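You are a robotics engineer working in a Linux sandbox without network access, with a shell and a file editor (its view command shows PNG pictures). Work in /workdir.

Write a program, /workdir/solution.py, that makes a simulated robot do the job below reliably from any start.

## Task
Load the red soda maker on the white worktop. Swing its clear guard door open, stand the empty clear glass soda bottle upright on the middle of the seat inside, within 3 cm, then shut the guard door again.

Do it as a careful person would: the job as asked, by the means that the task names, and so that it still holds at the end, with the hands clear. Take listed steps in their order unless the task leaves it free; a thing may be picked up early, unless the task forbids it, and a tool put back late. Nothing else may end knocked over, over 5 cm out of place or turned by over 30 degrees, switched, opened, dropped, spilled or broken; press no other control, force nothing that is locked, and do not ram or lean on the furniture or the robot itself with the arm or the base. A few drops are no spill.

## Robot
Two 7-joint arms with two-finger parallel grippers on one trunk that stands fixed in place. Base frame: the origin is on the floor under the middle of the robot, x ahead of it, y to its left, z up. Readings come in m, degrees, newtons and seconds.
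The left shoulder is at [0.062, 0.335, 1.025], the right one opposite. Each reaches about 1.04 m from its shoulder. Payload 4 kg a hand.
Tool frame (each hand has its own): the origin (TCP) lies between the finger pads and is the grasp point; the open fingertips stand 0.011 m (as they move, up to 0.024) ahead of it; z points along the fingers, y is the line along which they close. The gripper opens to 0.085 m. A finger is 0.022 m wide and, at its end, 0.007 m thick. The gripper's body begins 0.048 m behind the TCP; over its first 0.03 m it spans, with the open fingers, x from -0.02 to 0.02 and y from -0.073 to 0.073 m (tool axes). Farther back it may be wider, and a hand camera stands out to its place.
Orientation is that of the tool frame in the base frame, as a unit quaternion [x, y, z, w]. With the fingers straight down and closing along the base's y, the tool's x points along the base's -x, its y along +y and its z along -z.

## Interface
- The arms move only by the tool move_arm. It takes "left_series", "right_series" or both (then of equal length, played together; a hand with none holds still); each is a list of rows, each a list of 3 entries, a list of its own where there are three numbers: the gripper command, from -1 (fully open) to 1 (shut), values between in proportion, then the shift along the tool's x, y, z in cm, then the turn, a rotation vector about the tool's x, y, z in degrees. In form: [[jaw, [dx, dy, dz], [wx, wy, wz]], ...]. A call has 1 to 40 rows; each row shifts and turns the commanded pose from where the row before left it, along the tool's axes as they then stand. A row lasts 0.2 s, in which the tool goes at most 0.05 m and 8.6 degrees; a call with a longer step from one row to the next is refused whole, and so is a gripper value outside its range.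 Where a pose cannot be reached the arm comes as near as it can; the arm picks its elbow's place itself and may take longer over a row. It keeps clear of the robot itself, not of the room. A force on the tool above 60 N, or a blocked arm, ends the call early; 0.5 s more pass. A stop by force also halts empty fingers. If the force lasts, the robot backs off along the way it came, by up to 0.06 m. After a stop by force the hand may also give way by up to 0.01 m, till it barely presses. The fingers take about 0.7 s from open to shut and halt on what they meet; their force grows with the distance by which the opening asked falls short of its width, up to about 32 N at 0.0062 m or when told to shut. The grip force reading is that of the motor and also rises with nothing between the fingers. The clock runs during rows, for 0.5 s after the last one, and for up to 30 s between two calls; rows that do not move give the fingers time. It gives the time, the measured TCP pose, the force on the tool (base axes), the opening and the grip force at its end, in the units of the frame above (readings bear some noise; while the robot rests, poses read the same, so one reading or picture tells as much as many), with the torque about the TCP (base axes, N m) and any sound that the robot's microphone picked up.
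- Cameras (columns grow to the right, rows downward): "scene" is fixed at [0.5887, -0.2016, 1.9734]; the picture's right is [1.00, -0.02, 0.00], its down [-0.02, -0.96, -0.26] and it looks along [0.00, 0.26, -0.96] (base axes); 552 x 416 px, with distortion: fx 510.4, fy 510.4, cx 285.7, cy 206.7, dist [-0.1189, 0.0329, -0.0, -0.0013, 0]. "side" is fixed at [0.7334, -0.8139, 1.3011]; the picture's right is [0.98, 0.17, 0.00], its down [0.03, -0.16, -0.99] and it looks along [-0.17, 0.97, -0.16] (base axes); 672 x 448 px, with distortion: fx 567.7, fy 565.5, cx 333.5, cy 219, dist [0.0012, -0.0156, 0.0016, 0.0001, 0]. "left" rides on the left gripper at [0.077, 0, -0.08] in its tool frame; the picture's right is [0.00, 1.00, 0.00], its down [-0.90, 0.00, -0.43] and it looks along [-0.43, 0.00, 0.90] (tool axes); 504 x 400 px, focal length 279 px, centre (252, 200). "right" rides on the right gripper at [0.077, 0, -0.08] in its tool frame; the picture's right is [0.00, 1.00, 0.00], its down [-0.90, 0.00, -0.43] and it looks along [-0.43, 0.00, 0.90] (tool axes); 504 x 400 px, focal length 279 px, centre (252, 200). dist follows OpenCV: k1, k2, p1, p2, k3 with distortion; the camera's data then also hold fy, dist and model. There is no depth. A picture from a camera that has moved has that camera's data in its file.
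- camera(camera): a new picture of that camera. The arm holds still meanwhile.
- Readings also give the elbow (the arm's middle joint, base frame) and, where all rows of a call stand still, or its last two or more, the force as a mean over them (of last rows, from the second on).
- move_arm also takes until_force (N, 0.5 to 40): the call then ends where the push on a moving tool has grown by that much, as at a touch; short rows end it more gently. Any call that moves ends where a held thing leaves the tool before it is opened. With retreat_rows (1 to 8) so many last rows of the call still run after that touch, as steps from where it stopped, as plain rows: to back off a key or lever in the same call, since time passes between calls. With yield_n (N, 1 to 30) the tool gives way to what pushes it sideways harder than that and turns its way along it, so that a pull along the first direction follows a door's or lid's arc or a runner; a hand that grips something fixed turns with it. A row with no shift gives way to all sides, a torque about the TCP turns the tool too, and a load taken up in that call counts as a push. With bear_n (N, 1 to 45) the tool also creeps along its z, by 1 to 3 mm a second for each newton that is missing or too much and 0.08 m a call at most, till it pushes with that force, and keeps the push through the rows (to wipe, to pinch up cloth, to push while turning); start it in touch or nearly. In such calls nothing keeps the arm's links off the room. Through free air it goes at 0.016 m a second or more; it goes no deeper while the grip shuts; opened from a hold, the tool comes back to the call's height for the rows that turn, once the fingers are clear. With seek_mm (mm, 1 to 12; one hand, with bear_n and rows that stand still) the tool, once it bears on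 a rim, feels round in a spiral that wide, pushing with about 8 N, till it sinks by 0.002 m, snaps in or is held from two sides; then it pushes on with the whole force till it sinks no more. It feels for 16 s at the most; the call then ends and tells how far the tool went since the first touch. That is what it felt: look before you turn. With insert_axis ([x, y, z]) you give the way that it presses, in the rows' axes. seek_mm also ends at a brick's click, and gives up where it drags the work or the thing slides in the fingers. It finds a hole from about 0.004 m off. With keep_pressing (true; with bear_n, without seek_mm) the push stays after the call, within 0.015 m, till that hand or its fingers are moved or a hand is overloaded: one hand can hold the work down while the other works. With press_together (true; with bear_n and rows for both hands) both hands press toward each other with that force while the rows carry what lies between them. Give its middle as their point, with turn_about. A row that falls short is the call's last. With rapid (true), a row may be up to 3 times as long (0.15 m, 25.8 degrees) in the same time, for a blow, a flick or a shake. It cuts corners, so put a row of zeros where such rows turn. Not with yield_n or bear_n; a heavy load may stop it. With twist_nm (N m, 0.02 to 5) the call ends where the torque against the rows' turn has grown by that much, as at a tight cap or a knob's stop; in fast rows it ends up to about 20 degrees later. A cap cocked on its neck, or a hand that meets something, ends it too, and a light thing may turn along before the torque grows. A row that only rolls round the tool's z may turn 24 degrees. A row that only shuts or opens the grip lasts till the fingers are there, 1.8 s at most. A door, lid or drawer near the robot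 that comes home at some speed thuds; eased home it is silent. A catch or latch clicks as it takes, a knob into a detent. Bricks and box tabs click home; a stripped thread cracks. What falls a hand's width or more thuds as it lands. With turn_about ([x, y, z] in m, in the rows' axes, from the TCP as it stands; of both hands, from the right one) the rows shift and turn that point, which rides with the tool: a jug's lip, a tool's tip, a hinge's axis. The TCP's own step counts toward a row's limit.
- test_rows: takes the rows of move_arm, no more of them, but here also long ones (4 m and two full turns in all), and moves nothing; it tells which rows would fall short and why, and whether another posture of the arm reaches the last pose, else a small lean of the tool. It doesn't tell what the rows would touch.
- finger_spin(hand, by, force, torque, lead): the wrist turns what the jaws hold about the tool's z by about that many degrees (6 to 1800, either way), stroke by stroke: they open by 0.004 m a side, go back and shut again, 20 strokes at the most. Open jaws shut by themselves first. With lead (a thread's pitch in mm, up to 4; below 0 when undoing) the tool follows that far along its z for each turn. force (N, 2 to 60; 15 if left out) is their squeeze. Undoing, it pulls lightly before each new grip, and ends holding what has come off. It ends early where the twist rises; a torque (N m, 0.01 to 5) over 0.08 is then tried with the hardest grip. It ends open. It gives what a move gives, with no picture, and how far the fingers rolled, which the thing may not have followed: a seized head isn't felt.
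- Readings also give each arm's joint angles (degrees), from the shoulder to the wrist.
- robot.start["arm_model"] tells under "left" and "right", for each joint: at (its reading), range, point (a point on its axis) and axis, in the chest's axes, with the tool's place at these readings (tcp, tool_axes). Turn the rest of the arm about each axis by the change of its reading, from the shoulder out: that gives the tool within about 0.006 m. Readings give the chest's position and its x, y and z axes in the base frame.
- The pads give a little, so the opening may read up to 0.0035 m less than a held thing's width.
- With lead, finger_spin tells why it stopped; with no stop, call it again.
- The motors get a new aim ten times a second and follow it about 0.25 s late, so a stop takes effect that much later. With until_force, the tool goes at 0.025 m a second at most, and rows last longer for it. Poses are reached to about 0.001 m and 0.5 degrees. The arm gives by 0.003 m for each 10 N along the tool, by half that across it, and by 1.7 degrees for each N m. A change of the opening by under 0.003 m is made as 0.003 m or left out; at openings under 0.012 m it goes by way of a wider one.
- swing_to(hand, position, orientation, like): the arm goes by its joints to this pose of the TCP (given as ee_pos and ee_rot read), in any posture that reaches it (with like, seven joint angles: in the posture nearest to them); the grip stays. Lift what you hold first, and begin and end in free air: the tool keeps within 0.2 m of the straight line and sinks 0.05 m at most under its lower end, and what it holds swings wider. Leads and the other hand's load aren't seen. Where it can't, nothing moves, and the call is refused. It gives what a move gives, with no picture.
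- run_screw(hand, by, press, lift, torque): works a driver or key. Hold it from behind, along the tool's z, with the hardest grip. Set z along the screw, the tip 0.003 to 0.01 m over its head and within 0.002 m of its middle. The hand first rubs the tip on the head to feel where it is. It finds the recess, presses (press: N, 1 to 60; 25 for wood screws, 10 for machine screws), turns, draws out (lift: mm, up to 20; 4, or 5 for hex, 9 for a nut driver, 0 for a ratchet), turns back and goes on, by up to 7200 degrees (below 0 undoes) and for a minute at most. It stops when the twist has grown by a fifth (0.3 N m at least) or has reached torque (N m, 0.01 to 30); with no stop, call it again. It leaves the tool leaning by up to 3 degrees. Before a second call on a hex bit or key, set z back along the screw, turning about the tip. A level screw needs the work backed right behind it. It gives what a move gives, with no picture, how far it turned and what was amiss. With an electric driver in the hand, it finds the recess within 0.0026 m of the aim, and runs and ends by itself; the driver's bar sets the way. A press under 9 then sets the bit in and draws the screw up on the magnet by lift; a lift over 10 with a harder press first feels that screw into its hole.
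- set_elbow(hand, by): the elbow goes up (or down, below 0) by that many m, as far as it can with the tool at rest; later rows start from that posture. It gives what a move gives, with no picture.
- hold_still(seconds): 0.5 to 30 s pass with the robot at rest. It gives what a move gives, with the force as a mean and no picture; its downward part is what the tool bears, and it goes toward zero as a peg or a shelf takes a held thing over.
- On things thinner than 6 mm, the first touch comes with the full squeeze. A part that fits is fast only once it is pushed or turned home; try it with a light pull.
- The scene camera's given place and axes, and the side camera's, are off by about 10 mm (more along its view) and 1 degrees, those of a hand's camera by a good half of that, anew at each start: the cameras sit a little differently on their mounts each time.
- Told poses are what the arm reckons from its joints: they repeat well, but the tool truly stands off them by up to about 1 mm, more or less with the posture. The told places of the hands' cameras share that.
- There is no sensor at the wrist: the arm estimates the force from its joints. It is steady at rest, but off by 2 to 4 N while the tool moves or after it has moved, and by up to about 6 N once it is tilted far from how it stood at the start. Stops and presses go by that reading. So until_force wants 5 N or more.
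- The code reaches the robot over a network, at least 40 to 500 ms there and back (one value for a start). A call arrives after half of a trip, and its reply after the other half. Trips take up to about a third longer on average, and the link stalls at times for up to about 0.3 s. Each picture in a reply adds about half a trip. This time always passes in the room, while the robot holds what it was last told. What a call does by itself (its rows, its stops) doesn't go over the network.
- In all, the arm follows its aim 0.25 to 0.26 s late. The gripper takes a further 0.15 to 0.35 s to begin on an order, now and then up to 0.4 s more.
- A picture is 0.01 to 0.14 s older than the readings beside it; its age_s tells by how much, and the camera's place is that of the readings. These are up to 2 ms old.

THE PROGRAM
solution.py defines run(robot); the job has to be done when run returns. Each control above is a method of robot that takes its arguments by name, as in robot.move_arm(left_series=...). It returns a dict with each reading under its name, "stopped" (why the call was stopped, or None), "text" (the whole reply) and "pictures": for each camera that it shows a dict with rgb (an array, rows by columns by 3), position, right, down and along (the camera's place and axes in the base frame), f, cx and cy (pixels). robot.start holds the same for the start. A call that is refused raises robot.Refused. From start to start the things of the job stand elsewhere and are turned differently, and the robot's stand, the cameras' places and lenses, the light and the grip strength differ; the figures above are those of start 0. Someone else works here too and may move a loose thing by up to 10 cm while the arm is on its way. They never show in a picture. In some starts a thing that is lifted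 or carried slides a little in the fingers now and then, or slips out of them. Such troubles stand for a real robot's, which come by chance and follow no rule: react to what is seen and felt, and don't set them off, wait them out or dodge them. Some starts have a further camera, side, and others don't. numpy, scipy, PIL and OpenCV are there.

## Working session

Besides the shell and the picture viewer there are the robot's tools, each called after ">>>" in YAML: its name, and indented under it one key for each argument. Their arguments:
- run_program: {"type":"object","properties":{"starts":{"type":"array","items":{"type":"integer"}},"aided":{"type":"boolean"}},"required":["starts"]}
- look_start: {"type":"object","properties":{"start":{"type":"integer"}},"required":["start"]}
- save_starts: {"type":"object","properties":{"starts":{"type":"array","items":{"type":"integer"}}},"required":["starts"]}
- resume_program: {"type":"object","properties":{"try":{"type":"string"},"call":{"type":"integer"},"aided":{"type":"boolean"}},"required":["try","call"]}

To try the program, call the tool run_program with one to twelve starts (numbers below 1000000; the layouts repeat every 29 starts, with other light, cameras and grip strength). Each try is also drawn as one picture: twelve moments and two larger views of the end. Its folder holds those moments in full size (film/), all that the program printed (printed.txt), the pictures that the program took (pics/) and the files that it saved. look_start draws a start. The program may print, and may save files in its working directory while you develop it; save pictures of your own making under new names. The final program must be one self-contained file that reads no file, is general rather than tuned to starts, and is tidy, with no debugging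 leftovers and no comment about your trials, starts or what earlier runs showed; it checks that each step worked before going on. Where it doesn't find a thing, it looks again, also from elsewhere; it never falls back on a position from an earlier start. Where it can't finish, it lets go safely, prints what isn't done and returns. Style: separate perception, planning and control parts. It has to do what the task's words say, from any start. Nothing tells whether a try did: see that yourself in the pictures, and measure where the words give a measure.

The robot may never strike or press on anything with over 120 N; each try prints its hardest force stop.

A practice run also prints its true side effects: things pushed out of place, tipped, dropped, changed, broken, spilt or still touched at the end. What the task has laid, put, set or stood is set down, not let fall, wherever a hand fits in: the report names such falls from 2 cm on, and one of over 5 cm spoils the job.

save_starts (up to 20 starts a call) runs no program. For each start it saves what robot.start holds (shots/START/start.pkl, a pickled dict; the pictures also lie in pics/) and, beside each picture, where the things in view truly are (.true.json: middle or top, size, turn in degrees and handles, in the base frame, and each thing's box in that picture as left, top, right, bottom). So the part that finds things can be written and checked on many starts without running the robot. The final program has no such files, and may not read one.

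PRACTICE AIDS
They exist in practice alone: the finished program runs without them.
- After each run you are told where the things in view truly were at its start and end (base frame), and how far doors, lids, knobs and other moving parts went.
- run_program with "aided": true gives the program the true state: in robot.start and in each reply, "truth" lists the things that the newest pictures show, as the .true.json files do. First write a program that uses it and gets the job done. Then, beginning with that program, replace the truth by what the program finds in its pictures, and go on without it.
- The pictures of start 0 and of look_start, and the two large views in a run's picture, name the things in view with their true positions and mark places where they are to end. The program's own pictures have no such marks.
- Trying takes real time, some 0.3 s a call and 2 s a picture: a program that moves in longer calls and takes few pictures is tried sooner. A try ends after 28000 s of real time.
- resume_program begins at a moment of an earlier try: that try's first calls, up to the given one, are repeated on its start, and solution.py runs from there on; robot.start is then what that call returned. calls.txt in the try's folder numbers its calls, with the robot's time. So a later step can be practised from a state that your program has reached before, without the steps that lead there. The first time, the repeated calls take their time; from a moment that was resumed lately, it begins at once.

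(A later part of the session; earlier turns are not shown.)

```bash
cd /workdir/dev; cat p5_job.py
```

```text
# ------------------------------------------------------------------ the job

class Job:
    """Looks, does the next step that is still to be done, and looks again."""
    ROUNDS = 20
    HANDLE_WIDTH, NECK_WIDTH = 0.010, 2 * NECK_RADIUS
    DOOR_SHUT = 5 * DEGREE
    SEATED_WITHIN = 0.024
    MOST_SLIDE, MOST_LEAN = 0.011, 6 * DEGREE

    def __init__(self, robot):
        self.body, self.sight, self.planner = Body(robot), Sight(), Planner(robot.start)
        self.rests = {}
        self.dark_places = cycle((DOORWAY, SEAT_FRONT))
        self.door_latched = True

    @property
    def scene(self):
        return self.sight.scene

    def run(self):
        for _ in range(self.ROUNDS):
            try:
                self.survey()
                step = self.next_step()
                if step is None:
                    return
                step()
            except Trouble as trouble:
                print(f"Looking again: {trouble}.")
        print(f"Not done: {' and '.join(self.still_to_do())}.")

    def next_step(self):
        if self.bottle_seated():
            return None if self.door_shut() else self.shut_door
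        if self.scene.door > DOOR_OPEN_ENOUGH:
            return self.load_bottle
        return self.clear_bottle if self.bottle_in_swing(DOOR_OPEN, 0.02) else self.open_door

    def still_to_do(self):
        if self.scene is None:
            return ["the soda maker was not found"]
        checks = ((self.bottle_seated(), "the bottle is not on the seat"), (self.door_shut(), "the door is not shut"))
        return [text for done, text in checks if not done] or ["the end was not checked"]

    def door_shut(self):
        return self.door_latched and self.scene.door < self.DOOR_SHUT

    def bottle_seated(self):
        return self.scene.bottle is not None and norm(self.scene.bottle - SEAT_HEIGHT * UP) < self.SEATED_WITHIN

    def bottle_in_swing(self, end, margin):
        angles = np.linspace(self.scene.door, end, 22)
        return sweep_clearance(self.scene, self.scene.bottle, BOTTLE_RADIUS, angles) < margin

    # Looking

    def survey(self):
        if self.scene is None:
            self.find_maker()
        first = len(self.rests) < len(HANDS)
        self.park()
        views = self.body.views()
        if first:
            self.sight.find_maker(views)
        self.sight.find_door(views)
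        if not on_seat(self.scene.bottle):
            self.look_over_worktop()

    def find_maker(self):
        if not self.sight.find_maker(self.body.views()):
            for hand in HANDS:
                self.body.follow(hand, [glance_pose(self.body.pose(hand))], 0.025, 10)
            raise Trouble("the soda maker is not in sight")

    def look_over_worktop(self):
        """Look down from one lookout after another till the bottle is found.

        It hardly shows against the dark cabin, so failing that it is sought from close by, in front and inside.
        """
        views = []
        for spot in LOOKOUTS:
            try:
                hand, _ = self.begin(lookout_moves(self.scene, spot))
            except NoWay:
                continue
            views.append(self.look(hand))
            if len(views) > 1 and self.sight.find_glassware(views):
                return
        if self.scene.bottle is None:
            place = next(self.dark_places)
            if on_seat(place) and self.scene.door < DOOR_OPEN_ENOUGH:
                raise Trouble("the bottle is not in sight")
            self.sight.expect_bottle(place)

    def look(self, hand):
        view = self.body.view(hand)
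        self.sight.track([view])
        return view

    # Getting about

    def travel(self, hand, posture):
        route = self.planner.transit(hand, posture, transit_blocks(self.scene), self.body.postures())
        if route is None:
            raise NoWay(f"the {hand} arm has no free way")
        self.body.swing(hand, self.planner.arms[hand], route)

    def begin(self, moves, hands=HANDS):
        """Bring an arm to the start of the best move that it can follow to the end."""
        for plan in self.planner.plans(self.scene, moves, {**self.body.postures(), **self.rests}, hands)[:8]:
            print("DEV plan", plan.hand, type(plan.move).__name__, np.round(np.degrees(plan.posture)), round(plan.cost, 2), [round(np.degrees(v)) for k, v in plan.move.__dict__.items() if "yaw" in k or k == "pitch"])
            self.send_to_rest(other_hand(plan.hand))
            try:
                self.travel(plan.hand, plan.posture)
            except NoWay:
                continue
            if self.body.can_follow(plan.hand, [pose for leg in plan.move.legs(self.scene) for pose in leg.poses]):
                return plan.hand, plan.move
        raise NoWay("no arm finds a way")

    def park(self):
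        """Have both arms wait out of the way, with their cameras on the work."""
        for hand in HANDS:
            self.send_to_rest(hand)
            if hand not in self.rests:
                here = self.body.pose(hand)
                lift = self.scene.maker.pos[2] + BOTTLE_HEIGHT + 0.08 - here.pos[2]
                if lift > 0.01:
                    self.body.follow(hand, [here.moved(lift * UP)])
                self.begin(resting_moves(self.scene, hand), [hand])
                self.rests[hand] = self.body.postures()[hand]

    def send_to_rest(self, hand):
        rest = self.rests.get(hand)
        if rest is not None and norm(self.planner.arms[hand].pose(rest).pos - self.body.pose(hand).pos) > 0.01:
            self.travel(hand, rest)

    def approach(self, hand, move, check):
        """Go up to the thing in two stretches, checking before and after each; go back if anything is amiss."""
        passed = []
        try:
            self.body.set_gap(hand, move.legs(self.scene)[0].gap)
            for stop, speed, force in ((1, 0.08, None), (2, 0.025, 10)):
                check(self.look(hand))
                passed.insert(0, self.body.pose(hand))
                self.body.follow(hand, [move.legs(self.scene)[0].poses[stop]], speed, force)
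            check(self.look(hand))
        except Trouble:
            self.body.follow(hand, passed, 0.05)
            self.body.set_gap(hand, WIDE_GAP)
            raise

    # The door

    def open_door(self):
        for end in np.linspace(DOOR_OPEN, DOOR_OPEN_ENOUGH, 5)[:-1]:
            angles = np.linspace(self.scene.door, end, 22)
            if all(sweep_clearance(self.scene, glass.foot, glass.radius, angles) > 0 for glass in self.scene.glasses):
                return self.swing_door(end)
        raise Trouble("a glass stands in the door's way")

    def shut_door(self):
        self.swing_door(0.0)

    def swing_door(self, end):
        def check_swing(view):
            if end > 0 and self.sight.spot_bottle(view) and self.bottle_in_swing(end, 0.01):
                raise Trouble("the bottle stands in the door's way")

        hand, move = self.begin(door_moves(self.scene, end))
        self.approach(hand, move, check_swing)
        try:
            self.body.grip(hand, self.HANDLE_WIDTH, "the handle")
            self.lead_handle(hand, move.legs(self.scene)[1].poses, end)
        finally:
            self.body.set_gap(hand, HANDLE_GAP)
            self.body.follow(hand, off_handle(self.body.pose(hand))[1:], 0.06)
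            self.body.set_gap(hand, WIDE_GAP)

    def lead_handle(self, hand, arc, end):
        """Take the handle along its arc, gently at both ends; a door that shuts with no click is pressed home."""
        self.door_latched = self.body.clicked = False
        for poses, speed in ((arc[:3], 0.03), (arc[3:-2], 0.06), (arc[-2:], 0.02)):
            self.body.follow(hand, poses, speed)
        if not self.body.grips(hand, self.HANDLE_WIDTH):
            raise Trouble("the handle slipped from the fingers")
        if end == 0 and not self.body.clicked:
            self.body.feel_along(hand, [arc[-1].moved(0.015 * self.scene.maker.rot[:, 0])], 0.008, 40)
        self.door_latched = end == 0
        self.sight.expect_door(end)

    # The bottle

    def clear_bottle(self):
        self.move_bottle(*self.begin(clearing_moves(self.scene)))

    def load_bottle(self):
        try:
            start = self.begin(loading_moves(self.scene))
        except NoWay:
            if on_seat(self.scene.bottle):
                raise
            start = self.begin(clearing_moves(self.scene))
        self.move_bottle(*start)

    def move_bottle(self, hand, move):
        planned = self.scene.bottle

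        def check_bottle(view):
            too_far_to_see = on_seat(planned) and self.scene.maker.inward(view.tool.pos)[0] < DOORWAY[0]
            if not too_far_to_see and not self.sight.spot_bottle(view):
                self.sight.expect_bottle(None)
                raise Trouble("the bottle is not where it was")
            if norm(self.scene.bottle - planned) > 0.015:
                raise Trouble("the bottle stands elsewhere")

        self.approach(hand, move, check_bottle)
        try:
            self.body.grip(hand, self.NECK_WIDTH, "the bottle's neck")
            self.carry(hand, move)
        finally:
            self.set_down(hand)
            self.leave_bottle(hand)

    def carry(self, hand, move):
        """Take the bottle from stop to stop, and see at each how it hangs; the hand rises by what it has slid.

        A bottle that hangs badly is set down to be taken anew, unless its foot is over the seat already.
        """
        at_first, slide = self.sight.mouth_in_hand(self.body.view(hand)), 0.0
        if at_first is None:
            raise Trouble("the bottle does not stand right between the fingers")
        for stop in range(1, len(move.stops) + 2):
            last, pose = (pose.moved(slide * UP) for pose in move.legs(self.scene)[1].poses[stop - 1:stop + 1])
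            foot = foot_under(self.scene, pose)
            self.body.follow(hand, [last, pose], *((0.025, 10) if over_plate(foot) else (0.06,)))
            mouth = self.sight.mouth_in_hand(self.look(hand), at_first)
            if mouth is None or not self.body.grips(hand, self.NECK_WIDTH):
                raise Trouble("the bottle has slipped")
            slide = at_first[2] - mouth[2]
            over_seat = over_plate(foot) and foot[0] > SEAT_EDGE - BOTTLE_RADIUS
            if not over_seat and (slide > self.MOST_SLIDE or abs(mouth[3]) > self.MOST_LEAN):
                raise Trouble("the bottle has slid in the fingers")

    def set_down(self, hand):
        """Lower the bottle till it stands, though not near the seat's edge, and let go."""
        foot = foot_under(self.scene, self.body.pose(hand))
        if self.body.grips(hand, self.NECK_WIDTH):
            if over_plate(foot) and foot[0] < SEAT_EDGE / 2 and foot[2] > SEAT_HEIGHT + 0.01:
                back = (DOORWAY[0] - foot[0]) * self.scene.maker.rot[:, 0]
                self.body.feel_along(hand, [self.body.pose(hand).moved(back)], 0.025)
                foot = foot_under(self.scene, self.body.pose(hand))
            drop = foot[2] - SEAT_HEIGHT * on_seat(foot) + 0.003
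            self.body.feel_along(hand, [self.body.pose(hand).moved(-drop * UP)], 0.012, 10)
        self.body.set_gap(hand, RELEASE_GAP)
        self.sight.expect_bottle(np.r_[foot[:2], SEAT_HEIGHT * on_seat(foot)])

    def leave_bottle(self, hand):
        """Draw the open hand back, and on the way see where the bottle has come to stand."""
        here = self.body.pose(hand)
        _, clear, away = off_neck(self.scene, here)
        self.body.follow(hand, [clear], 0.04)
        if not self.sight.spot_bottle(self.look(hand)):
            self.sight.expect_bottle(None)
        self.body.follow(hand, [away])
        self.body.set_gap(hand, WIDE_GAP)


def run(robot):
    Job(robot).run()
```

```bash
cd /workdir/dev; cat p0_head.py p1_shapes.py p2a.py
```

```text
"""Load the soda maker: open its guard door, stand the bottle on the seat, shut the door.

Parts: shapes (what the things look like), perception (where they are), planning (how an
arm gets there), control (moving and checking) and the job itself.

The maker's frame has its origin on the worktop under the middle of the seat, x pointing
into the cabin, y to the hinge side and z up. Lengths are in m, angles in radians.
"""
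from dataclasses import dataclass, replace
from functools import cache
from itertools import combinations, cycle, product

import cv2
import numpy as np
from scipy import ndimage
from scipy.spatial.transform import Rotation

HANDS = ("left", "right")
UP = np.array([0.0, 0.0, 1.0])
DEGREE = np.pi / 180


class Trouble(Exception):
    """A step did not work out."""


class NoWay(Trouble):
    """An arm cannot get where it should."""


def other_hand(hand):
    return HANDS[1 - HANDS.index(hand)]


def norm(vectors):
    return np.linalg.norm(vectors, axis=-1)


def about_z(angle):
    c, s = np.cos(angle), np.sin(angle)
    return np.array([[c, -s, 0.0], [s, c, 0.0], [0.0, 0.0, 1.0]])


@dataclass(frozen=True)
class Pose:
    pos: np.ndarray
    rot: np.ndarray

    def outward(self, points):
        """Points of this frame, given in the parent frame."""
        return np.asarray(points) @ self.rot.T + self.pos

    def inward(self, points):
        """Points of the parent frame, given in this frame."""
        return (np.asarray(points) - self.pos) @ self.rot

    def __matmul__(self, inner):
        return Pose(self.outward(inner.pos), self.rot @ inner.rot)

    def inverse(self):
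        return Pose(-self.pos @ self.rot, self.rot.T)

    def moved(self, by):
        return Pose(self.pos + by, self.rot)

    def backed(self, distance, rise=0.0):
        return self.moved(rise * UP - distance * self.rot[:, 2])


BASE = Pose(np.zeros(3), np.eye(3))


# ------------------------------------------------------------------ shapes

DARK, LIGHT, UNKNOWN = -1, 1, 0
WORKTOP_HEIGHT = 0.91
WORKTOP_AREA = np.array([[-0.44, -0.32], [0.10, 0.46]])
GLASSWARE_AREA = np.array([[-0.43, -0.33], [-0.03, 0.44]])
SEAT_HEIGHT, SEAT_EDGE = 0.02, -0.075
HINGE = np.array([-0.087, 0.075, 0.0])
HANDLE = np.array([-0.0355, -0.135, 0.262])

# Boxes are (low corner, high corner, shade); those of the door are measured from the hinge.
PLATE_BOX = ((-0.0994, -0.0993, 0.000), (0.137, 0.0993, 0.004), DARK)
CABIN_BOXES = (
    ((-0.075, -0.074, 0.004), (0.077, 0.074, 0.020), DARK),
    ((-0.075, 0.065, 0.020), (0.077, 0.074, 0.478), DARK),
    ((-0.075, -0.074, 0.020), (0.077, -0.065, 0.478), DARK),
    ((0.065, -0.065, 0.020), (0.077, 0.065, 0.478), DARK),
    ((-0.075, -0.075, 0.478), (0.075, 0.075, 0.5575), DARK),
)
FRAME_BOXES = (
    ((0.000, -0.014, 0.021), (0.011, -0.001, 0.476), LIGHT),
    ((0.000, -0.1496, 0.021), (0.011, -0.1217, 0.476), LIGHT),
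    ((0.000, -0.1217, 0.461), (0.011, -0.014, 0.476), LIGHT),
    ((0.000, -0.1217, 0.021), (0.011, -0.014, 0.0345), LIGHT),
)
HANDLE_BOXES = (
    ((-0.039, -0.1385, 0.210), (-0.032, -0.1315, 0.290), DARK),
    ((-0.030, -0.1385, 0.1995), (0.000, -0.1315, 0.2065), DARK),
    ((-0.030, -0.1385, 0.2895), (0.000, -0.1315, 0.2965), DARK),
)

# Solids that the robot keeps clear of are (low corner, high corner, margin).
DOOR_SOLIDS = (
    ((0.000, -0.150, 0.021), (0.011, 0.000, 0.476), 0.0),
    ((-0.041, -0.140, 0.198), (0.000, -0.130, 0.298), 0.0),
)
FITTINGS = (
    ((-0.45, -1.50, -0.91), (0.20, 0.47, 0.00), 0.005),    # counter
    ((0.178, -1.50, 0.00), (0.60, 0.60, 1.60), 0.015),     # back wall
    ((-0.50, 0.466, -0.91), (0.20, 1.10, 1.40), 0.015),    # tall cabinet
    ((-0.19, -1.50, 0.55), (0.18, -0.08, 1.40), 0.015),    # wall cupboards
    ((-0.22, -0.08, 0.58), (0.18, 0.15, 0.80), 0.015),     # clamp lever
    ((-0.14, 0.18, 0.00), (0.08, 0.38, 0.14), 0.008),      # glass polisher
    ((-0.06, 0.24, 0.14), (0.03, 0.32, 0.30), 0.008),      # its mop
    ((0.05, -0.17, 0.00), (0.13, -0.075, 0.40), 0.010),    # gas cylinder
    ((-0.18, -0.62, 0.00), (0.15, -0.42, 0.32), 0.015),    # tap
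)
LOOSE_THINGS_LAYER = ((-0.45, -0.33, 0.00), (0.10, 0.47, 0.255), 0.005)
TRUNK_SOLIDS = (
    ((-0.12, -0.46, 0.00), (0.16, 0.46, 0.75), 0.03),
    ((-0.09, -0.04, 0.75), (0.00, 0.04, 1.50), 0.03),
    ((-0.10, -0.09, 1.47), (0.05, 0.09, 1.63), 0.03),
)

HAND_CAMERA = Pose(np.array([0.077, 0.0, -0.08]), Rotation.from_euler("zy", (90, -25.5), degrees=True).as_matrix())


@dataclass(frozen=True)
class Shape:
    """A round thing of glass: its profile and the rings that show on it, as (radius, height) pairs."""
    profile: tuple
    rings: tuple


BOTTLE = Shape(((0.042, 0.006), (0.042, 0.158), (0.039, 0.178), (0.0345, 0.194), (0.0185, 0.226), (0.0185, 0.25)),
               ((0.0156, 0.25), (0.0338, 0.194)))
WINE_GLASSES = (
    Shape(((0.012, 0.090), (0.028, 0.105), (0.035, 0.122), (0.035, 0.142), (0.032, 0.168), (0.029, 0.195)),
          ((0.0287, 0.193),)),
    Shape(((0.014, 0.093), (0.032, 0.109), (0.041, 0.128), (0.043, 0.150), (0.039, 0.182), (0.033, 0.215)),
          ((0.033, 0.213),)),
)
BOTTLE_RADIUS, BOTTLE_HEIGHT, NECK_RADIUS = 0.042, 0.25, 0.0175
LIP_RADII = (0.0145, 0.0165)


@dataclass(frozen=True)
class Glass:
    foot: np.ndarray
    radius: float
    height: float


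@dataclass(frozen=True)
class Scene:
    """The maker in the base frame, its door's angle, and the glassware in the maker's frame."""
    maker: Pose
    door: float = 0.0
    bottle: np.ndarray = None
    glasses: tuple = ()


def door_frame(angle):
    return Pose(HINGE, about_z(-angle))


def on_seat(foot):
    """Whether the bottle, with its foot here, is well inside the cabin."""
    return foot is not None and -0.06 < foot[0] < 0.06 and abs(foot[1]) < 0.03


def over_plate(foot):
    """Whether the bottle, with its foot here, reaches over the plate in front of the cabin or is inside."""
    return foot[0] > PLATE_BOX[0][0] - BOTTLE_RADIUS and abs(foot[1]) < 0.03


def fingertip(gap):
    """How far the fingertips stand ahead of the TCP at this opening."""
    return np.sqrt(0.057 ** 2 - (gap / 2 - 0.005) ** 2) - 0.032


def finger_boxes(gap):
    """For each finger, its pad and blanks that cover the links behind it, in the tool frame."""
    tip, inner = fingertip(gap) - 0.0018, gap / 2 - 0.0004
    left = (((-0.0106, inner, tip - 0.036), (0.0084, inner + 0.007, tip), DARK),
            ((-0.011, inner + 0.007, tip - 0.036), (0.014, inner + 0.018, tip - 0.001), UNKNOWN),
            ((-0.022, inner - 0.006, -0.06), (0.022, 0.08, tip - 0.034), UNKNOWN))
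    right = tuple(((lo[0], -hi[1], lo[2]), (hi[0], -lo[1], hi[2]), shade) for lo, hi, shade in left)
    return left, right


def hand_spheres(gap):
    """Rows of x, y, z and radius that cover the hand and its cameras, in the tool frame."""
    tip = fingertip(gap)
    pad = [(gap / 2 + 0.006, tip - back, 0.006) for back in (0.006, 0.018, 0.030)]
    knuckle = np.linspace((gap / 2 + 0.0255, tip - 0.051, 0.007), (0.0585 + 0.03 * gap, -0.064 - 0.25 * gap, 0.007), 5)
    side = [(x, *rest) for x in (-0.006, 0.006) for rest in (*pad, *knuckle)]
    side += [(0, gap / 2 + 0.016, tip - 0.040, 0.012), (0, 0.02, -0.078, 0.030), (-0.036, 0.015, -0.100, 0.017),
             (-0.036, 0.015, -0.120, 0.017), (0.060, 0.022, -0.155, 0.028)]
    middle = [(0.080, 0, -0.085, 0.022), (0.050, 0, -0.090, 0.025), (0, 0, -0.110, 0.040),
              (0, 0, -0.160, 0.048), (0, 0, -0.210, 0.048), (0, 0, -0.260, 0.048), (0, 0, -0.310, 0.060)]
    return np.vstack([side, np.multiply(side, (1, -1, 1, 1)), middle])


# ------------------------------------------------------------------ perception

@dataclass(frozen=True)
class Camera:
    """A pinhole camera; the pose's axes are the picture's right, down and along."""
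    pose: Pose
    focal: np.ndarray
    centre: np.ndarray

    def project(self, points):
        local = self.pose.inward(points)
        return local[..., :2] / np.maximum(local[..., 2:], 1e-3) * self.focal + self.centre

    def rays(self, pixels):
        flat = (pixels - self.centre) / self.focal
        return np.concatenate([flat, np.ones_like(flat[..., :1])], -1) @ self.pose.rot.T

    def remounted(self, error):
        return replace(self, pose=self.pose @ Pose(error[:3], Rotation.from_rotvec(error[3:]).as_matrix()))

    def within(self, frame):
        return replace(self, pose=frame.inverse() @ self.pose)


class View:
    """One undistorted picture, with the pose and opening of the hand that carried the camera, if any."""

    def __init__(self, name, picture, gap=None):
        self.name, self.gap = name, gap
        focal = np.array([picture["f"], picture.get("fy", picture["f"])])
        centre = np.array([picture["cx"], picture["cy"]]) - 0.5
        axes = Rotation.from_matrix(np.array([picture[axis] for axis in ("right", "down", "along")]).T)
        self.told = Camera(Pose(np.array(picture["position"]), axes.as_matrix()), focal, centre)
        self.tool = self.told.pose @ HAND_CAMERA.inverse() if name in HANDS else None
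        self.rgb = np.ascontiguousarray(picture["rgb"], np.float32)
        self.size = np.array(self.rgb.shape[1::-1])
        if picture.get("dist") is not None:
            matrix = np.array([[focal[0], 0, centre[0]], [0, focal[1], centre[1]], [0, 0, 1]])
            maps = cv2.initUndistortRectifyMap(matrix, np.array(picture["dist"], float), None, matrix,
                                               self.size.tolist(), cv2.CV_32FC1)
            self.rgb = cv2.remap(self.rgb, *maps, cv2.INTER_CUBIC, borderMode=cv2.BORDER_REPLICATE).clip(0, 255)
        self.red, self.green = (cv2.GaussianBlur(self.rgb[..., i], (0, 0), 0.7) for i in (0, 1))

    def shows(self, pixels, margin=1):
        return np.all((pixels >= margin) & (pixels <= self.size - 1 - margin), -1)

    def pick(self, layers, pixels, layer):
        """The values of a stack of pictures at the nearest pixels; zero outside the picture."""
        x, y = (np.clip(pixels[..., i] + 0.5, 0, self.size[i] - 1).astype(int) for i in (0, 1))
        return layers[layer, y, x] * self.shows(pixels)


def sample(image, pixels):
    return ndimage.map_coordinates(image, [pixels[..., 1], pixels[..., 0]], order=1, mode="nearest")


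def grid(*axes):
    return np.stack(np.meshgrid(*axes, indexing="ij"), -1)


def span(reach, step):
    return np.arange(-reach, reach + step / 2, step)


# Finding the maker by its colours

RED, WHITE, BLACK, NOT_RED, NOT_WHITE = range(5)


def colour_layers(view):
    red, green, blue = cv2.GaussianBlur(view.rgb, (0, 0), 1.5).transpose(2, 0, 1) + 4
    redness = np.clip((red / green - 2.0) * 2, -1, 1) * (red > 18)
    whiteness = np.minimum(np.clip((green - 105) / 30, -1, 1), np.clip((1.5 - red / blue) * 6, -1, 1))
    blackness = np.clip((70 - cv2.erode(red, np.ones((5, 5)))) / 25, -1, 1)
    return np.array([redness, whiteness, blackness, -redness, -whiteness])


def colour_marks():
    """Spots on and round the maker: place, the way that they face, colour and weight."""
    marks = []

    def mark(xs, ys, zs, facing, colour, weight):
        marks.extend((*point, *facing, colour, weight) for point in product(xs, ys, zs))

    across = (-0.055, 0.0, 0.055)
    mark(across, across, [0.558], UP, RED, 1.0)
    mark([-0.075], across, [0.49], (-1, 0, 0), RED, 1.0)
    mark([-0.112], np.linspace(-0.08, 0.08, 5), [0.0], (-1, 0, 1), WHITE, 1.0)
    mark([-0.094], np.linspace(-0.09, 0.09, 5), [0.004], (-1, 0, 0.3), BLACK, 1.0)
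    mark([-0.087], [-0.02, 0.0, 0.02], [0.15, 0.35], (-1, 0, 0), NOT_WHITE, 0.5)
    mark([-0.41, -0.30, -0.18], np.linspace(-0.28, 0.42, 6), [0.0], UP, WHITE, 0.7)
    mark([-0.48], np.linspace(-0.28, 0.35, 8), [0.0], (0.3, 0, 1), NOT_WHITE, 0.7)
    mark([-0.13], [0.20, 0.28, 0.36], [0.004], (-1, 0, 1), BLACK, 0.7)
    for side in (-1, 1):
        mark((-0.06, -0.02, 0.02), [side * 0.075], (0.04, 0.17, 0.3, 0.43, 0.53), (0, side, 0), RED, 0.7)
        mark((-0.09, -0.05, -0.01), [side * 0.09], [0.004], (0, side, 0), BLACK, 1.0)
        mark((-0.09, -0.05, -0.01), [side * 0.125], [0.0], (0, side, 0.1), WHITE, 1.0)
        mark(across, [side * 0.11], [0.558], UP, NOT_RED, 0.4)
    mark([-0.115], across, [0.558], (1, 0, 0.1), NOT_RED, 0.4)
    marks = np.array(marks)
    return marks[:, :3], marks[:, 3:6], marks[:, 6].astype(int), marks[:, 7]


def maker_at(x, y, yaw, z=WORKTOP_HEIGHT):
    return Pose(np.array([x, y, z]), about_z(yaw))


def locate_maker(views):
    """How well the maker's colours fit the pictures at best, and at what x, y and yaw."""
    points, facing, colours, weights = colour_marks()
    layers = [colour_layers(view) for view in views]

    def scores(places, yaw):
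        rot, total = about_z(yaw), np.zeros(len(places))
        spots = points @ rot.T + np.c_[places, np.full(len(places), WORKTOP_HEIGHT)][:, None]
        for view, layer in zip(views, layers):
            seen = np.sum((view.told.pose.pos - spots) * (facing @ rot.T), -1) > 0
            total += (view.pick(layer, view.told.project(spots), colours) * seen) @ weights
        return total

    def best(places, yaws):
        table = np.array([scores(places, yaw) for yaw in yaws])
        row, column = np.unravel_index(np.argmax(table), table.shape)
        return table[row, column], places[column], yaws[row]

    places = grid(np.arange(0.0, 1.25, 0.03), span(1.2, 0.03)).reshape(-1, 2)
    places = places[np.abs(norm(places) - 0.9) < 0.35]
    bearings = np.arctan2(places[:, 1], places[:, 0])
    rough = [best(places[np.abs(bearings - yaw) < 60 * DEGREE], [yaw]) for yaw in span(96, 8) * DEGREE]
    nearby = grid(span(0.04, 0.008), span(0.04, 0.008)).reshape(-1, 2)
    fine = [best(place + nearby, yaw + span(6, 1.5) * DEGREE)
            for _, place, yaw in sorted(rough, key=lambda fit: -fit[0])[:4]]
    score, place, yaw = max(fine, key=lambda fit: fit[0])
    return (score, *place, yaw)
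```

```bash
cd /workdir/dev; cat p2b.py p2c.py
```

```text
# Fitting the maker, its door and the cameras' mounts to the edges in the pictures

MAKER, DOOR, *FINGERS = range(4)


def cast(camera, pixels, solids):
    """Shade and depth of the nearest box behind each pixel; empty space counts as light."""
    rays = camera.rays(pixels)
    shade, depth = np.full(len(rays), LIGHT), np.full(len(rays), np.inf)
    for frame, parts in solids:
        start, local = frame.inward(camera.pose.pos), rays @ frame.rot + 1e-12
        for lo, hi, part_shade in parts:
            a, b = (lo - start) / local, (hi - start) / local
            enter, leave = np.minimum(a, b).max(1), np.maximum(a, b).min(1)
            hit = (enter < leave) & (enter > 0) & (enter < depth)
            shade[hit], depth[hit] = part_shade, enter[hit]
    return shade, depth


def shaded(parts, shade):
    return tuple((lo, hi, shade) for lo, hi, _ in parts)


@cache
def box_edges(parts, spacing):
    """Points along the edges of boxes, and the direction of the edge at each."""
    points, directions = [], []
    for lo, hi, shade in parts:
        size = np.subtract(hi, lo)
        for axis in np.flatnonzero((size > 1.5 * spacing) & (shade != UNKNOWN)):
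            count = int(size[axis] / spacing)
            for corner in ((0, 0, 0), (0, 0, 1), (0, 1, 0), (0, 1, 1)):
                shares = np.tile(np.roll(corner, axis), (count, 1)).astype(float)
                shares[:, axis] = (np.arange(count) + 0.5) / count
                points.append(lo + shares * size)
                directions.append(np.tile(np.eye(3)[axis], (count, 1)))
    return np.vstack(points), np.vstack(directions)


def visible_edges(view, camera, solids, which, spacing=0.010):
    """Edge points of one solid that part dark from light: its points, their pixels, normals toward the light."""
    frame, parts = solids[which]
    body, handle = [part for part in parts if part not in HANDLE_BOXES], [part for part in parts if part in HANDLE_BOXES]
    sets = [box_edges(tuple(some), step) for some, step in ((body, spacing), (handle, 0.004)) if some]
    points, directions = map(np.vstack, zip(*sets))
    pixels = camera.project(frame.outward(points))
    along = camera.project(frame.outward(points + 1e-3 * directions)) - pixels
    normals = along[:, ::-1] * (1, -1) / (norm(along)[:, None] + 1e-12)
    shade_ahead, depth_ahead = cast(camera, pixels + 0.1 * normals, solids)
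    shade_behind, depth_behind = cast(camera, pixels - 0.1 * normals, solids)
    depth = camera.pose.inward(frame.outward(points))[:, 2]
    keep = (shade_ahead * shade_behind < 0) & (np.minimum(depth_ahead, depth_behind) > depth - 0.006)
    keep &= view.shows(pixels, 4)
    return points[keep], pixels[keep], (normals * shade_ahead[:, None])[keep]


def contrast_along(view, pixels, normals):
    dark, light = sample(view.green, pixels - 1.5 * normals), sample(view.green, pixels + 1.5 * normals)
    return (light - dark) / (light + dark + 30)


def edge_offsets(image, pixels, normals, reach):
    """Offset along each normal to the likeliest step from dark to light, and that step's contrast."""
    steps = span(reach + 1.0, 0.5)
    profile = sample(image, pixels[:, None] + steps[:, None] * normals[:, None])
    rise = profile[:, 2:] - profile[:, :-2]
    contrast = (rise / (profile[:, 2:] + profile[:, :-2] + 30))[:, 1:-1]
    steps, before, here, after = steps[2:-2], rise[:, :-2], rise[:, 1:-1], rise[:, 2:]
    contrast = np.where((here >= before) & (here > after), contrast, 0)
    best = np.argmax(np.minimum(contrast, 0.12) * np.exp(-0.7 * (steps / reach) ** 2), 1)
    before, here, after, contrast = (a[np.arange(len(best)), best] for a in (before, here, after, contrast))
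    shift = 0.25 * (after - before) / np.maximum(2 * here - before - after, 1e-6)
    return steps[best] + np.clip(shift, -0.5, 0.5), contrast


def common_shift(view, pixels, normals, reach):
    """The shift in the picture that lays most of these edges on real ones."""
    shifts = grid(span(reach, 1.5), span(reach, 1.5)).reshape(-1, 2)
    contrast = contrast_along(view, pixels + shifts[:, None], normals)
    return shifts[np.argmax(np.clip(contrast, -0.2, 0.2).sum(1))]


def mount_shift(views):
    """How far a hand's camera sits off its told place, judged by where it sees the open fingers."""
    shifts = grid(span(0.015, 0.001), span(0.015, 0.001), span(0.027, 0.0015)).reshape(-1, 3)
    scores = -norm(shifts * (20, 20, 10))
    for view, which in product(views, range(2)):
        solids = [(view.tool, finger) for finger in finger_boxes(view.gap)]
        points, _, normals = visible_edges(view, view.told, solids, which, 0.003)
        pixels = view.told.project(view.tool.outward(points) - shifts[:, None] @ view.told.pose.rot.T)
        scores += np.clip(contrast_along(view, pixels, normals), -0.2, 0.2).sum(1)
    return shifts[np.argmax(scores)]


class MakerFit:
    """A Kalman filter over the maker's x, y, z and yaw, the door's angle and six errors for each camera's mount."""
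    MAKER_SPREAD, DOOR_SPREAD = (0.015, 0.015, 0.002, 2.5 * DEGREE), 3 * DEGREE
    DRIFT = (0.0007, 0.0007, 0.0005, 0.1 * DEGREE, 0.3 * DEGREE)
    HAND_MOUNT_SPREAD = (0.003,) * 3 + (0.55 * DEGREE,) * 3
    FIXED_MOUNT_SPREAD = (0.010, 0.010, 0.020) + (1.0 * DEGREE,) * 3

    def __init__(self, shifts, x, y, yaw):
        """Start from a rough place of the maker and a rough shift of each camera, by its name."""
        self.slots = {name: np.arange(5 + 6 * i, 11 + 6 * i) for i, name in enumerate(shifts)}
        self.state = np.r_[x, y, WORKTOP_HEIGHT, yaw, 0.0, np.ravel([(*shift, 0, 0, 0) for shift in shifts.values()])]
        mounts = [self.HAND_MOUNT_SPREAD if name in HANDS else self.FIXED_MOUNT_SPREAD for name in shifts]
        self.covariance = np.diag(np.r_[self.MAKER_SPREAD, self.DOOR_SPREAD, np.ravel(mounts)] ** 2)
        self.aligned = set()

    @property
    def maker(self):
        return maker_at(*self.state[[0, 1, 3, 2]])

    @property
    def door(self):
        return self.state[4]

    def reset_door(self, angle):
        self.state[4] = angle
        self.covariance[4, :] = self.covariance[:, 4] = 0
        self.covariance[4, 4] = self.DOOR_SPREAD ** 2

    def camera(self, view):
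        return view.told.remounted(self.state[self.slots[view.name]])

    def stage(self, view, state):
        """The camera and the solids in its view, were the state like this."""
        maker = maker_at(*state[[0, 1, 3, 2]])
        solids = [(maker, (PLATE_BOX, *CABIN_BOXES)), (maker @ door_frame(state[4]), FRAME_BOXES + HANDLE_BOXES)]
        if view.tool is not None:
            solids += [(view.tool, finger) for finger in finger_boxes(view.gap)]
        return view.told.remounted(state[self.slots[view.name]]), solids

    def evidence(self, view, state, which, reach, search):
        """The information and its pull on the state that one solid's edges give, and the share that was found."""
        camera, solids = self.stage(view, state)
        points, pixels, normals = visible_edges(view, camera, solids, which, 0.003 if which in FINGERS else 0.010)
        if len(points) < 8:
            return 0.0, 0.0, 0
        shift = common_shift(view, pixels, normals, search) if search else np.zeros(2)
        offsets, contrast = edge_offsets(view.green, pixels + shift, normals, reach)
        weights = (contrast > 0.035) / (1 + (offsets / (0.35 * reach)) ** 2) ** 2
        slopes = np.zeros((len(points), len(state)))
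        for i in (*range(5), *self.slots[view.name]):
            camera, solids = self.stage(view, state + 1e-5 * np.eye(len(state))[i])
            slopes[:, i] = np.sum((camera.project(solids[which][0].outward(points)) - pixels) * normals, 1) / 1e-5
        blur = 0.5 + 0.0006 * camera.focal[0] / camera.pose.inward(solids[which][0].outward(points))[:, 2]
        weighted = slopes.T * weights / blur ** 2 * min(1, 25 / len(points))
        return weighted @ slopes, weighted @ (offsets + normals @ shift), weights.sum()

    def update(self, views):
        """Take in views of one moment; tells how many edge points bore the fit out."""
        prior = np.linalg.inv(self.covariance + np.diag(np.r_[self.DRIFT, np.zeros(len(self.state) - 5)] ** 2))
        state = self.state
        for search, reach in ((21, 4), (0, 6), (0, 4), (0, 3), (0, 2), (0, 2)):
            information, pull, found = prior.copy(), prior @ (self.state - state), 0
            for view, which in product(views, (MAKER, DOOR, *FINGERS)):
                rough = search if view.name not in self.aligned else 0
                if (which in FINGERS and (view.gap or 0) < 0.08) or (which == DOOR and rough):
                    continue
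                more, push, count = self.evidence(view, state, which, reach, rough * (which == MAKER))
                information, pull, found = information + more, pull + push, found + count * (which not in FINGERS)
            state = state + np.linalg.solve(information, pull)
        self.state, self.covariance = state, np.linalg.inv(information)
        self.aligned |= {view.name for view in views}
        return found

    def door_score(self, view, angle):
        """How well the door at this angle is borne out: its grey frame hides the red cabin and shows on the room."""
        camera, solids = self.stage(view, np.r_[self.state[:4], angle, self.state[5:]])
        _, pixels, normals = visible_edges(view, camera, solids, DOOR)
        red, green = (sample(image, pixels + 1.5 * normals) + 4 for image in (view.red, view.green))
        on_cabin = np.where(red > 1.9 * green, -0.15, np.clip(contrast_along(view, pixels, normals), -0.03, 0.15))
        solids[MAKER] = solids[MAKER][0], shaded(solids[MAKER][1], UNKNOWN)
        solids[DOOR] = solids[DOOR][0], shaded(FRAME_BOXES, DARK)
        on_room = np.minimum(np.abs(contrast_along(view, *visible_edges(view, camera, solids, DOOR)[1:])), 0.1)
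        return np.sum(on_cabin - 0.04) + np.sum(on_room - 0.03)


# Finding glassware by the dark lines of its outline

DIRECTIONS = 12


def line_layers(view):
    """For each direction, how much each pixel looks like a dark line that runs that way, from -1 to 1."""
    image = cv2.GaussianBlur(np.log(view.rgb.mean(2) + 30), (0, 0), 1.2)
    xx, xy, yy, x, y = (cv2.Sobel(image, cv2.CV_32F, *order) for order in ((2, 0), (1, 1), (0, 2), (1, 0), (0, 1)))
    angles = np.arange(DIRECTIONS, dtype=np.float32)[:, None, None] * np.pi / DIRECTIONS
    bends = np.sin(angles) ** 2 * xx - np.sin(2 * angles) * xy + np.cos(angles) ** 2 * yy
    energy = cv2.GaussianBlur((bends ** 2).mean(0) + 0.05 * (x ** 2 + y ** 2), (0, 0), 3)
    return np.tanh(bends / np.sqrt(energy + 4 * np.percentile(energy, 25) + 1e-9) / 2)


def circle(radius, height, angles):
    return np.stack(np.broadcast_arrays(radius * np.cos(angles), radius * np.sin(angles), height), -1)


def outline(eye, feet, shape):
    """Chains of points along the rings and the silhouette of a shape at these places, each with its weights."""
    chains = [(circle(*ring, np.linspace(0, 2 * np.pi, 21)), 1.0) for ring in shape.rings]
    radii, heights = np.transpose(shape.profile)
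    z = np.linspace(heights[0], heights[-1], int(np.ptp(heights) / 0.012))
    r = np.interp(z, heights, radii) - 0.0015
    x, y, above = (eye - feet).T[..., None]
    cosine = (r + np.gradient(r, z) * (above - z)) / np.hypot(x, y)
    shown = np.abs(cosine) < 1
    for side in (-1, 1):
        angles = np.arctan2(y, x) + side * np.arccos(np.clip(cosine, -1, 1))
        chains.append((circle(r, z, angles), 0.4 * (shown[:, 1:] & shown[:, :-1])))
    return [(feet[:, None] + points, weights) for points, weights in chains]


def outline_scores(view, camera, feet, shape):
    """How surely dark lines lie along a shape's outline at each of these places, and what share of it is in view."""
    cabin = camera.project(list(product(*zip(CABIN_BOXES[0][0], CABIN_BOXES[-1][1])))).round().astype(np.int32)
    layers = line_layers(view) * cv2.fillConvexPoly(np.ones(view.red.shape, np.uint8), cv2.convexHull(cabin), 0)
    total, spread, shown = 0, 1, 0
    for points, weights in outline(camera.pose.pos, feet, shape):
        pixels = camera.project(points)
        strokes, middles = np.diff(pixels, axis=1), (pixels[:, 1:] + pixels[:, :-1]) / 2
        direction = np.round(np.arctan2(strokes[..., 1], strokes[..., 0]) * DIRECTIONS / np.pi).astype(int)
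        weights = weights * np.minimum(norm(strokes), 4)
        total += np.sum(view.pick(layers, middles, direction % DIRECTIONS) * weights, 1)
        spread += np.sum(weights ** 2, 1) / 3
        shown += np.sum(weights ** 2 * view.shows(middles), 1) / 3
    return total / np.sqrt(spread), shown / spread


def apart(a, b):
    return norm(a - b) > 0.06


def likely_places(sights, shape, count=4):
    """The places on the worktop at which a shape fits these views and cameras best, each with its score."""
    places = grid(*[np.arange(lo, hi, 0.003) for lo, hi in GLASSWARE_AREA.T], [0.0])
    size, places = places.shape[:2], places.reshape(-1, 3)
    scores, shares = zip(*[outline_scores(view, camera, places, shape) for view, camera in sights])
    total = sum(ndimage.maximum_filter(score.reshape(size), 5) for score in scores)
    total = ndimage.gaussian_filter(total, 1.0).ravel() / np.sqrt(np.maximum(sum(shares), 1))
    total[np.all(places[:, :2] > np.subtract(PLATE_BOX[0][:2], 0.015), 1)] = 0
    found = []
    for _ in range(count):
        found.append((places[np.argmax(total)], total.max()))
        total = total * apart(places, found[-1][0])
    return found


def layout_score(layout):
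    """How well one scored place for each shape fits in all; no two things can stand at the same place."""
    places, scores = zip(*layout)
    return sum(scores) * all(apart(a, b) for a, b in combinations(places, 2))


# Finding the bottle's mouth, which shows as a thick dark ring from close by

def mouth_rings(radii, lean, count):
    """Points round the mouth's middle, ring by ring, for a bottle that leans along x."""
    rings = circle(np.array(radii)[:, None], 0.0, np.arange(count) * 2 * np.pi / count)
    return rings @ Rotation.from_rotvec((0, lean, 0)).as_matrix().T


def ring_normals(pixels, other):
    """Normals of a ring in the picture that point away from the other ring, and how far that lies from it."""
    normals = (np.roll(pixels, 1, -2) - np.roll(pixels, -1, -2))[..., ::-1] * (1, -1)
    normals /= norm(normals)[..., None] + 1e-9
    distance = np.sum(normals * (pixels - other), -1, keepdims=True)
    return normals * np.sign(distance), np.abs(distance)


def mouth_scores(view, camera, centres, lean=0.0):
    """How surely a ring that is darker than both its sides, or glints, lies round each centre, from -1 to 1."""
    rings = mouth_rings(np.mean(LIP_RADII) + np.array([0, 0.003]), lean, 32)
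    ring, beside = camera.project(rings[:, None] + centres[:, None])
    normals, distance = ring_normals(ring, beside)
    band, *sides = (sample(view.red, ring + side * np.maximum(distance, 2) * normals) for side in (0, -1, 1))
    dark, glint = (np.tanh(10 * (a - b) / (a + b + 20))
                   for a, b in ((np.minimum(*sides), band), (band, np.maximum(*sides))))
    return np.mean(np.maximum(dark, np.minimum(2 * glint - 1, 0.5)) * view.shows(ring), -1)


def refine_mouth(view, camera, guess, spread):
    """Fit the mouth's x, y, z and lean to the ring's edges, from a guess that is as unsure as the spread."""
    def edges(state):
        return camera.project(state[:3] + mouth_rings(LIP_RADII, state[3], 64))

    state, prior = guess, np.diag(np.power(spread, -2.0))
    for reach in (3, 3, 2, 2):
        pixels = edges(state)
        normals, _ = ring_normals(pixels, pixels[::-1])
        moved = np.array([edges(state + step) for step in 1e-5 * np.eye(4)])
        slopes = np.sum((moved - pixels) * normals, -1).reshape(4, -1) / 1e-5
        offsets, contrast = edge_offsets(view.red, pixels.reshape(-1, 2), normals.reshape(-1, 2), reach)
        weighted = slopes * (contrast > 0.035) / (1 + (offsets / (0.35 * reach)) ** 2) ** 2
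        state = state + np.linalg.solve(weighted @ slopes.T + prior, weighted @ offsets + prior @ (guess - state))
    return state


def standing_places(places):
    """Those of the places at which the bottle can stand, with the height of what it stands on."""
    x, y = places[:, 0], places[:, 1]
    seat = (x > -0.06) & (x < 0.03) & (np.abs(y) < 0.025)
    by_maker = (x > PLATE_BOX[0][0] - 0.015) & (np.abs(y) < PLATE_BOX[1][1] + 0.015)
    return np.c_[x, y, SEAT_HEIGHT * seat][seat | ~by_maker]


class Sight:
    """What is known of the scene, kept up to date from pictures."""
    MAKER_SURE, EDGES_SURE = 25, 100
    BOTTLE_SURE, GLASS_SURE = 3.0, 2.7
    MOUTH_SURE, EXPECTED_MOUTH_SURE, HELD_MOUTH_SURE = 0.5, 0.25, 0.35

    def __init__(self):
        self.fit, self.scene, self.seen = None, None, []

    def find_maker(self, views):
        """Find the maker anew; tells whether it was found."""
        self.seen += views
        score, x, y, yaw = locate_maker(views)
        shifts = {view.name: np.zeros(3) for view in views}
        shifts.update({hand: mount_shift([view for view in self.seen if view.name == hand]) for hand in HANDS})
        fits = [MakerFit(shifts, x, y, yaw + turn) for turn in span(8, 4) * DEGREE]
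        edges = [fit.update(views) for fit in fits]
        print("DEV maker", round(score), np.round(edges), np.round(fits[np.argmax(edges)].state[:5], 4), [np.round(1000 * shifts[h]) for h in HANDS])
        if score < self.MAKER_SURE or max(edges) < self.EDGES_SURE:
            return False
        self.fit = fits[np.argmax(edges)]
        self.scene = Scene(self.fit.maker, self.fit.door)
        return True

    def track(self, views):
        edges = self.fit.update(views)
        self.scene = replace(self.scene, maker=self.fit.maker, door=self.fit.door)
        print("DEV track", views[0].name, round(edges), np.round(self.fit.state[:3], 4), np.round(np.degrees(self.fit.state[3:5]), 1))

    def expect_door(self, angle):
        self.fit.reset_door(angle)
        self.scene = replace(self.scene, door=angle)

    def find_door(self, views):
        """Find the door at any angle, though rather where it was left."""
        angles = np.arange(0, 111, 2) * DEGREE
        scores = [sum(self.fit.door_score(view, angle) for view in views) for angle in angles]
        self.expect_door(angles[np.argmax(scores + 8 * np.exp(-((angles - self.scene.door) / (8 * DEGREE)) ** 2))])
        self.track(views)

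    def find_glassware(self, views):
        """Find the bottle and the glasses on the worktop in views from above; tells whether the bottle is sure."""
        sights = [(view, self.fit.camera(view).within(self.scene.maker)) for view in views]
        candidates = [likely_places(sights, shape) for shape in (BOTTLE, *WINE_GLASSES)]
        candidates[0].append((UP, self.BOTTLE_SURE))    # the bottle may not be on the worktop at all
        (bottle, score), *others = max(product(*candidates), key=layout_score)
        glasses = tuple(Glass(foot, *np.max(shape.profile, 0))
                        for (foot, fit), shape in zip(others, WINE_GLASSES) if fit > self.GLASS_SURE)
        taken = np.array([bottle, *(glass.foot for glass in glasses)])
        rival = max([fit for foot, fit in candidates[0][:-1] if apart(taken, foot).all()], default=0)
        sure = score > max(self.BOTTLE_SURE, 1.25 * rival)
        print("DEV bottle", np.round(bottle, 3), round(score, 1), round(rival, 1), [(np.round(a[:2], 3), round(b, 1)) for a, b in others])
        self.scene = replace(self.scene, bottle=bottle if sure else self.scene.bottle, glasses=glasses)
        return sure

    def expect_bottle(self, foot):
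        self.scene = replace(self.scene, bottle=foot)

    def spot_bottle(self, view):
        """Look for the standing bottle's mouth round where it was; tells whether it was seen."""
        camera = self.fit.camera(view).within(self.scene.maker)
        around = grid(span(0.12, 0.0015), span(0.12, 0.0015), [0.0]).reshape(-1, 3)
        mouths = standing_places(self.scene.bottle + around) + BOTTLE_HEIGHT * UP
        scores = mouth_scores(view, camera, mouths) * (np.abs(norm(mouths - camera.pose.pos) - 0.2) < 0.13)
        expected = np.exp(-(norm((mouths - self.scene.bottle)[:, :2]) / 0.02) ** 2)
        scores += (self.MOUTH_SURE - self.EXPECTED_MOUTH_SURE) * expected
        print("DEV mouth", round(scores.max(), 2), np.round(mouths[np.argmax(scores)], 4))
        if scores.max() < self.MOUTH_SURE:
            return False
        mouth = refine_mouth(view, camera, np.r_[mouths[np.argmax(scores)], 0.0], (0.003, 0.003, 1e-6, 1e-6))[:3]
        self.expect_bottle(np.r_[mouth[:2], round(mouth[2] - BOTTLE_HEIGHT, 3)])
        return True

    def mouth_in_hand(self, view, at_first=None):
        """How far the held bottle's mouth is ahead of, beside and above the TCP, and how it leans; or None.

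        With nothing known at first, the bottle still stands; later it may have slid down and swung about the pads.
        """
        across = -view.tool.rot[:, 1]
        level = Pose(view.tool.pos, about_z(np.arctan2(-across[0], across[1])))
        camera = self.fit.camera(view).within(level)
        if at_first is None:
            height = level.inward(self.scene.maker.outward(self.scene.bottle))[2] + BOTTLE_HEIGHT
            choices, spread = (0.012 + span(0.015, 0.0007), span(0.003, 0.001), [height], [0.0]), (2e-3, 2e-3, 1e-6, 1e-6)
        else:
            x, y, z, _ = at_first
            choices = ([x], y + span(0.001, 0.001), z - np.arange(-0.004, 0.026, 0.0005), span(12, 1.5) * DEGREE)
            spread = (1e-6, 0.001, 0.003, 3 * DEGREE)
        states = grid(*choices).reshape(-1, len(choices[3]), 4)
        scores = np.transpose([mouth_scores(view, camera, states[:, i, :3], lean) for i, lean in enumerate(choices[3])])
        if scores.max() < self.HELD_MOUTH_SURE:
            return None
        mouth = refine_mouth(view, camera, states.reshape(-1, 4)[np.argmax(scores)], spread)
        print("DEV hold", round(scores.max(), 2), np.round(mouth[:3] * 1000, 1), round(np.degrees(mouth[3]), 1))
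        return mouth
```

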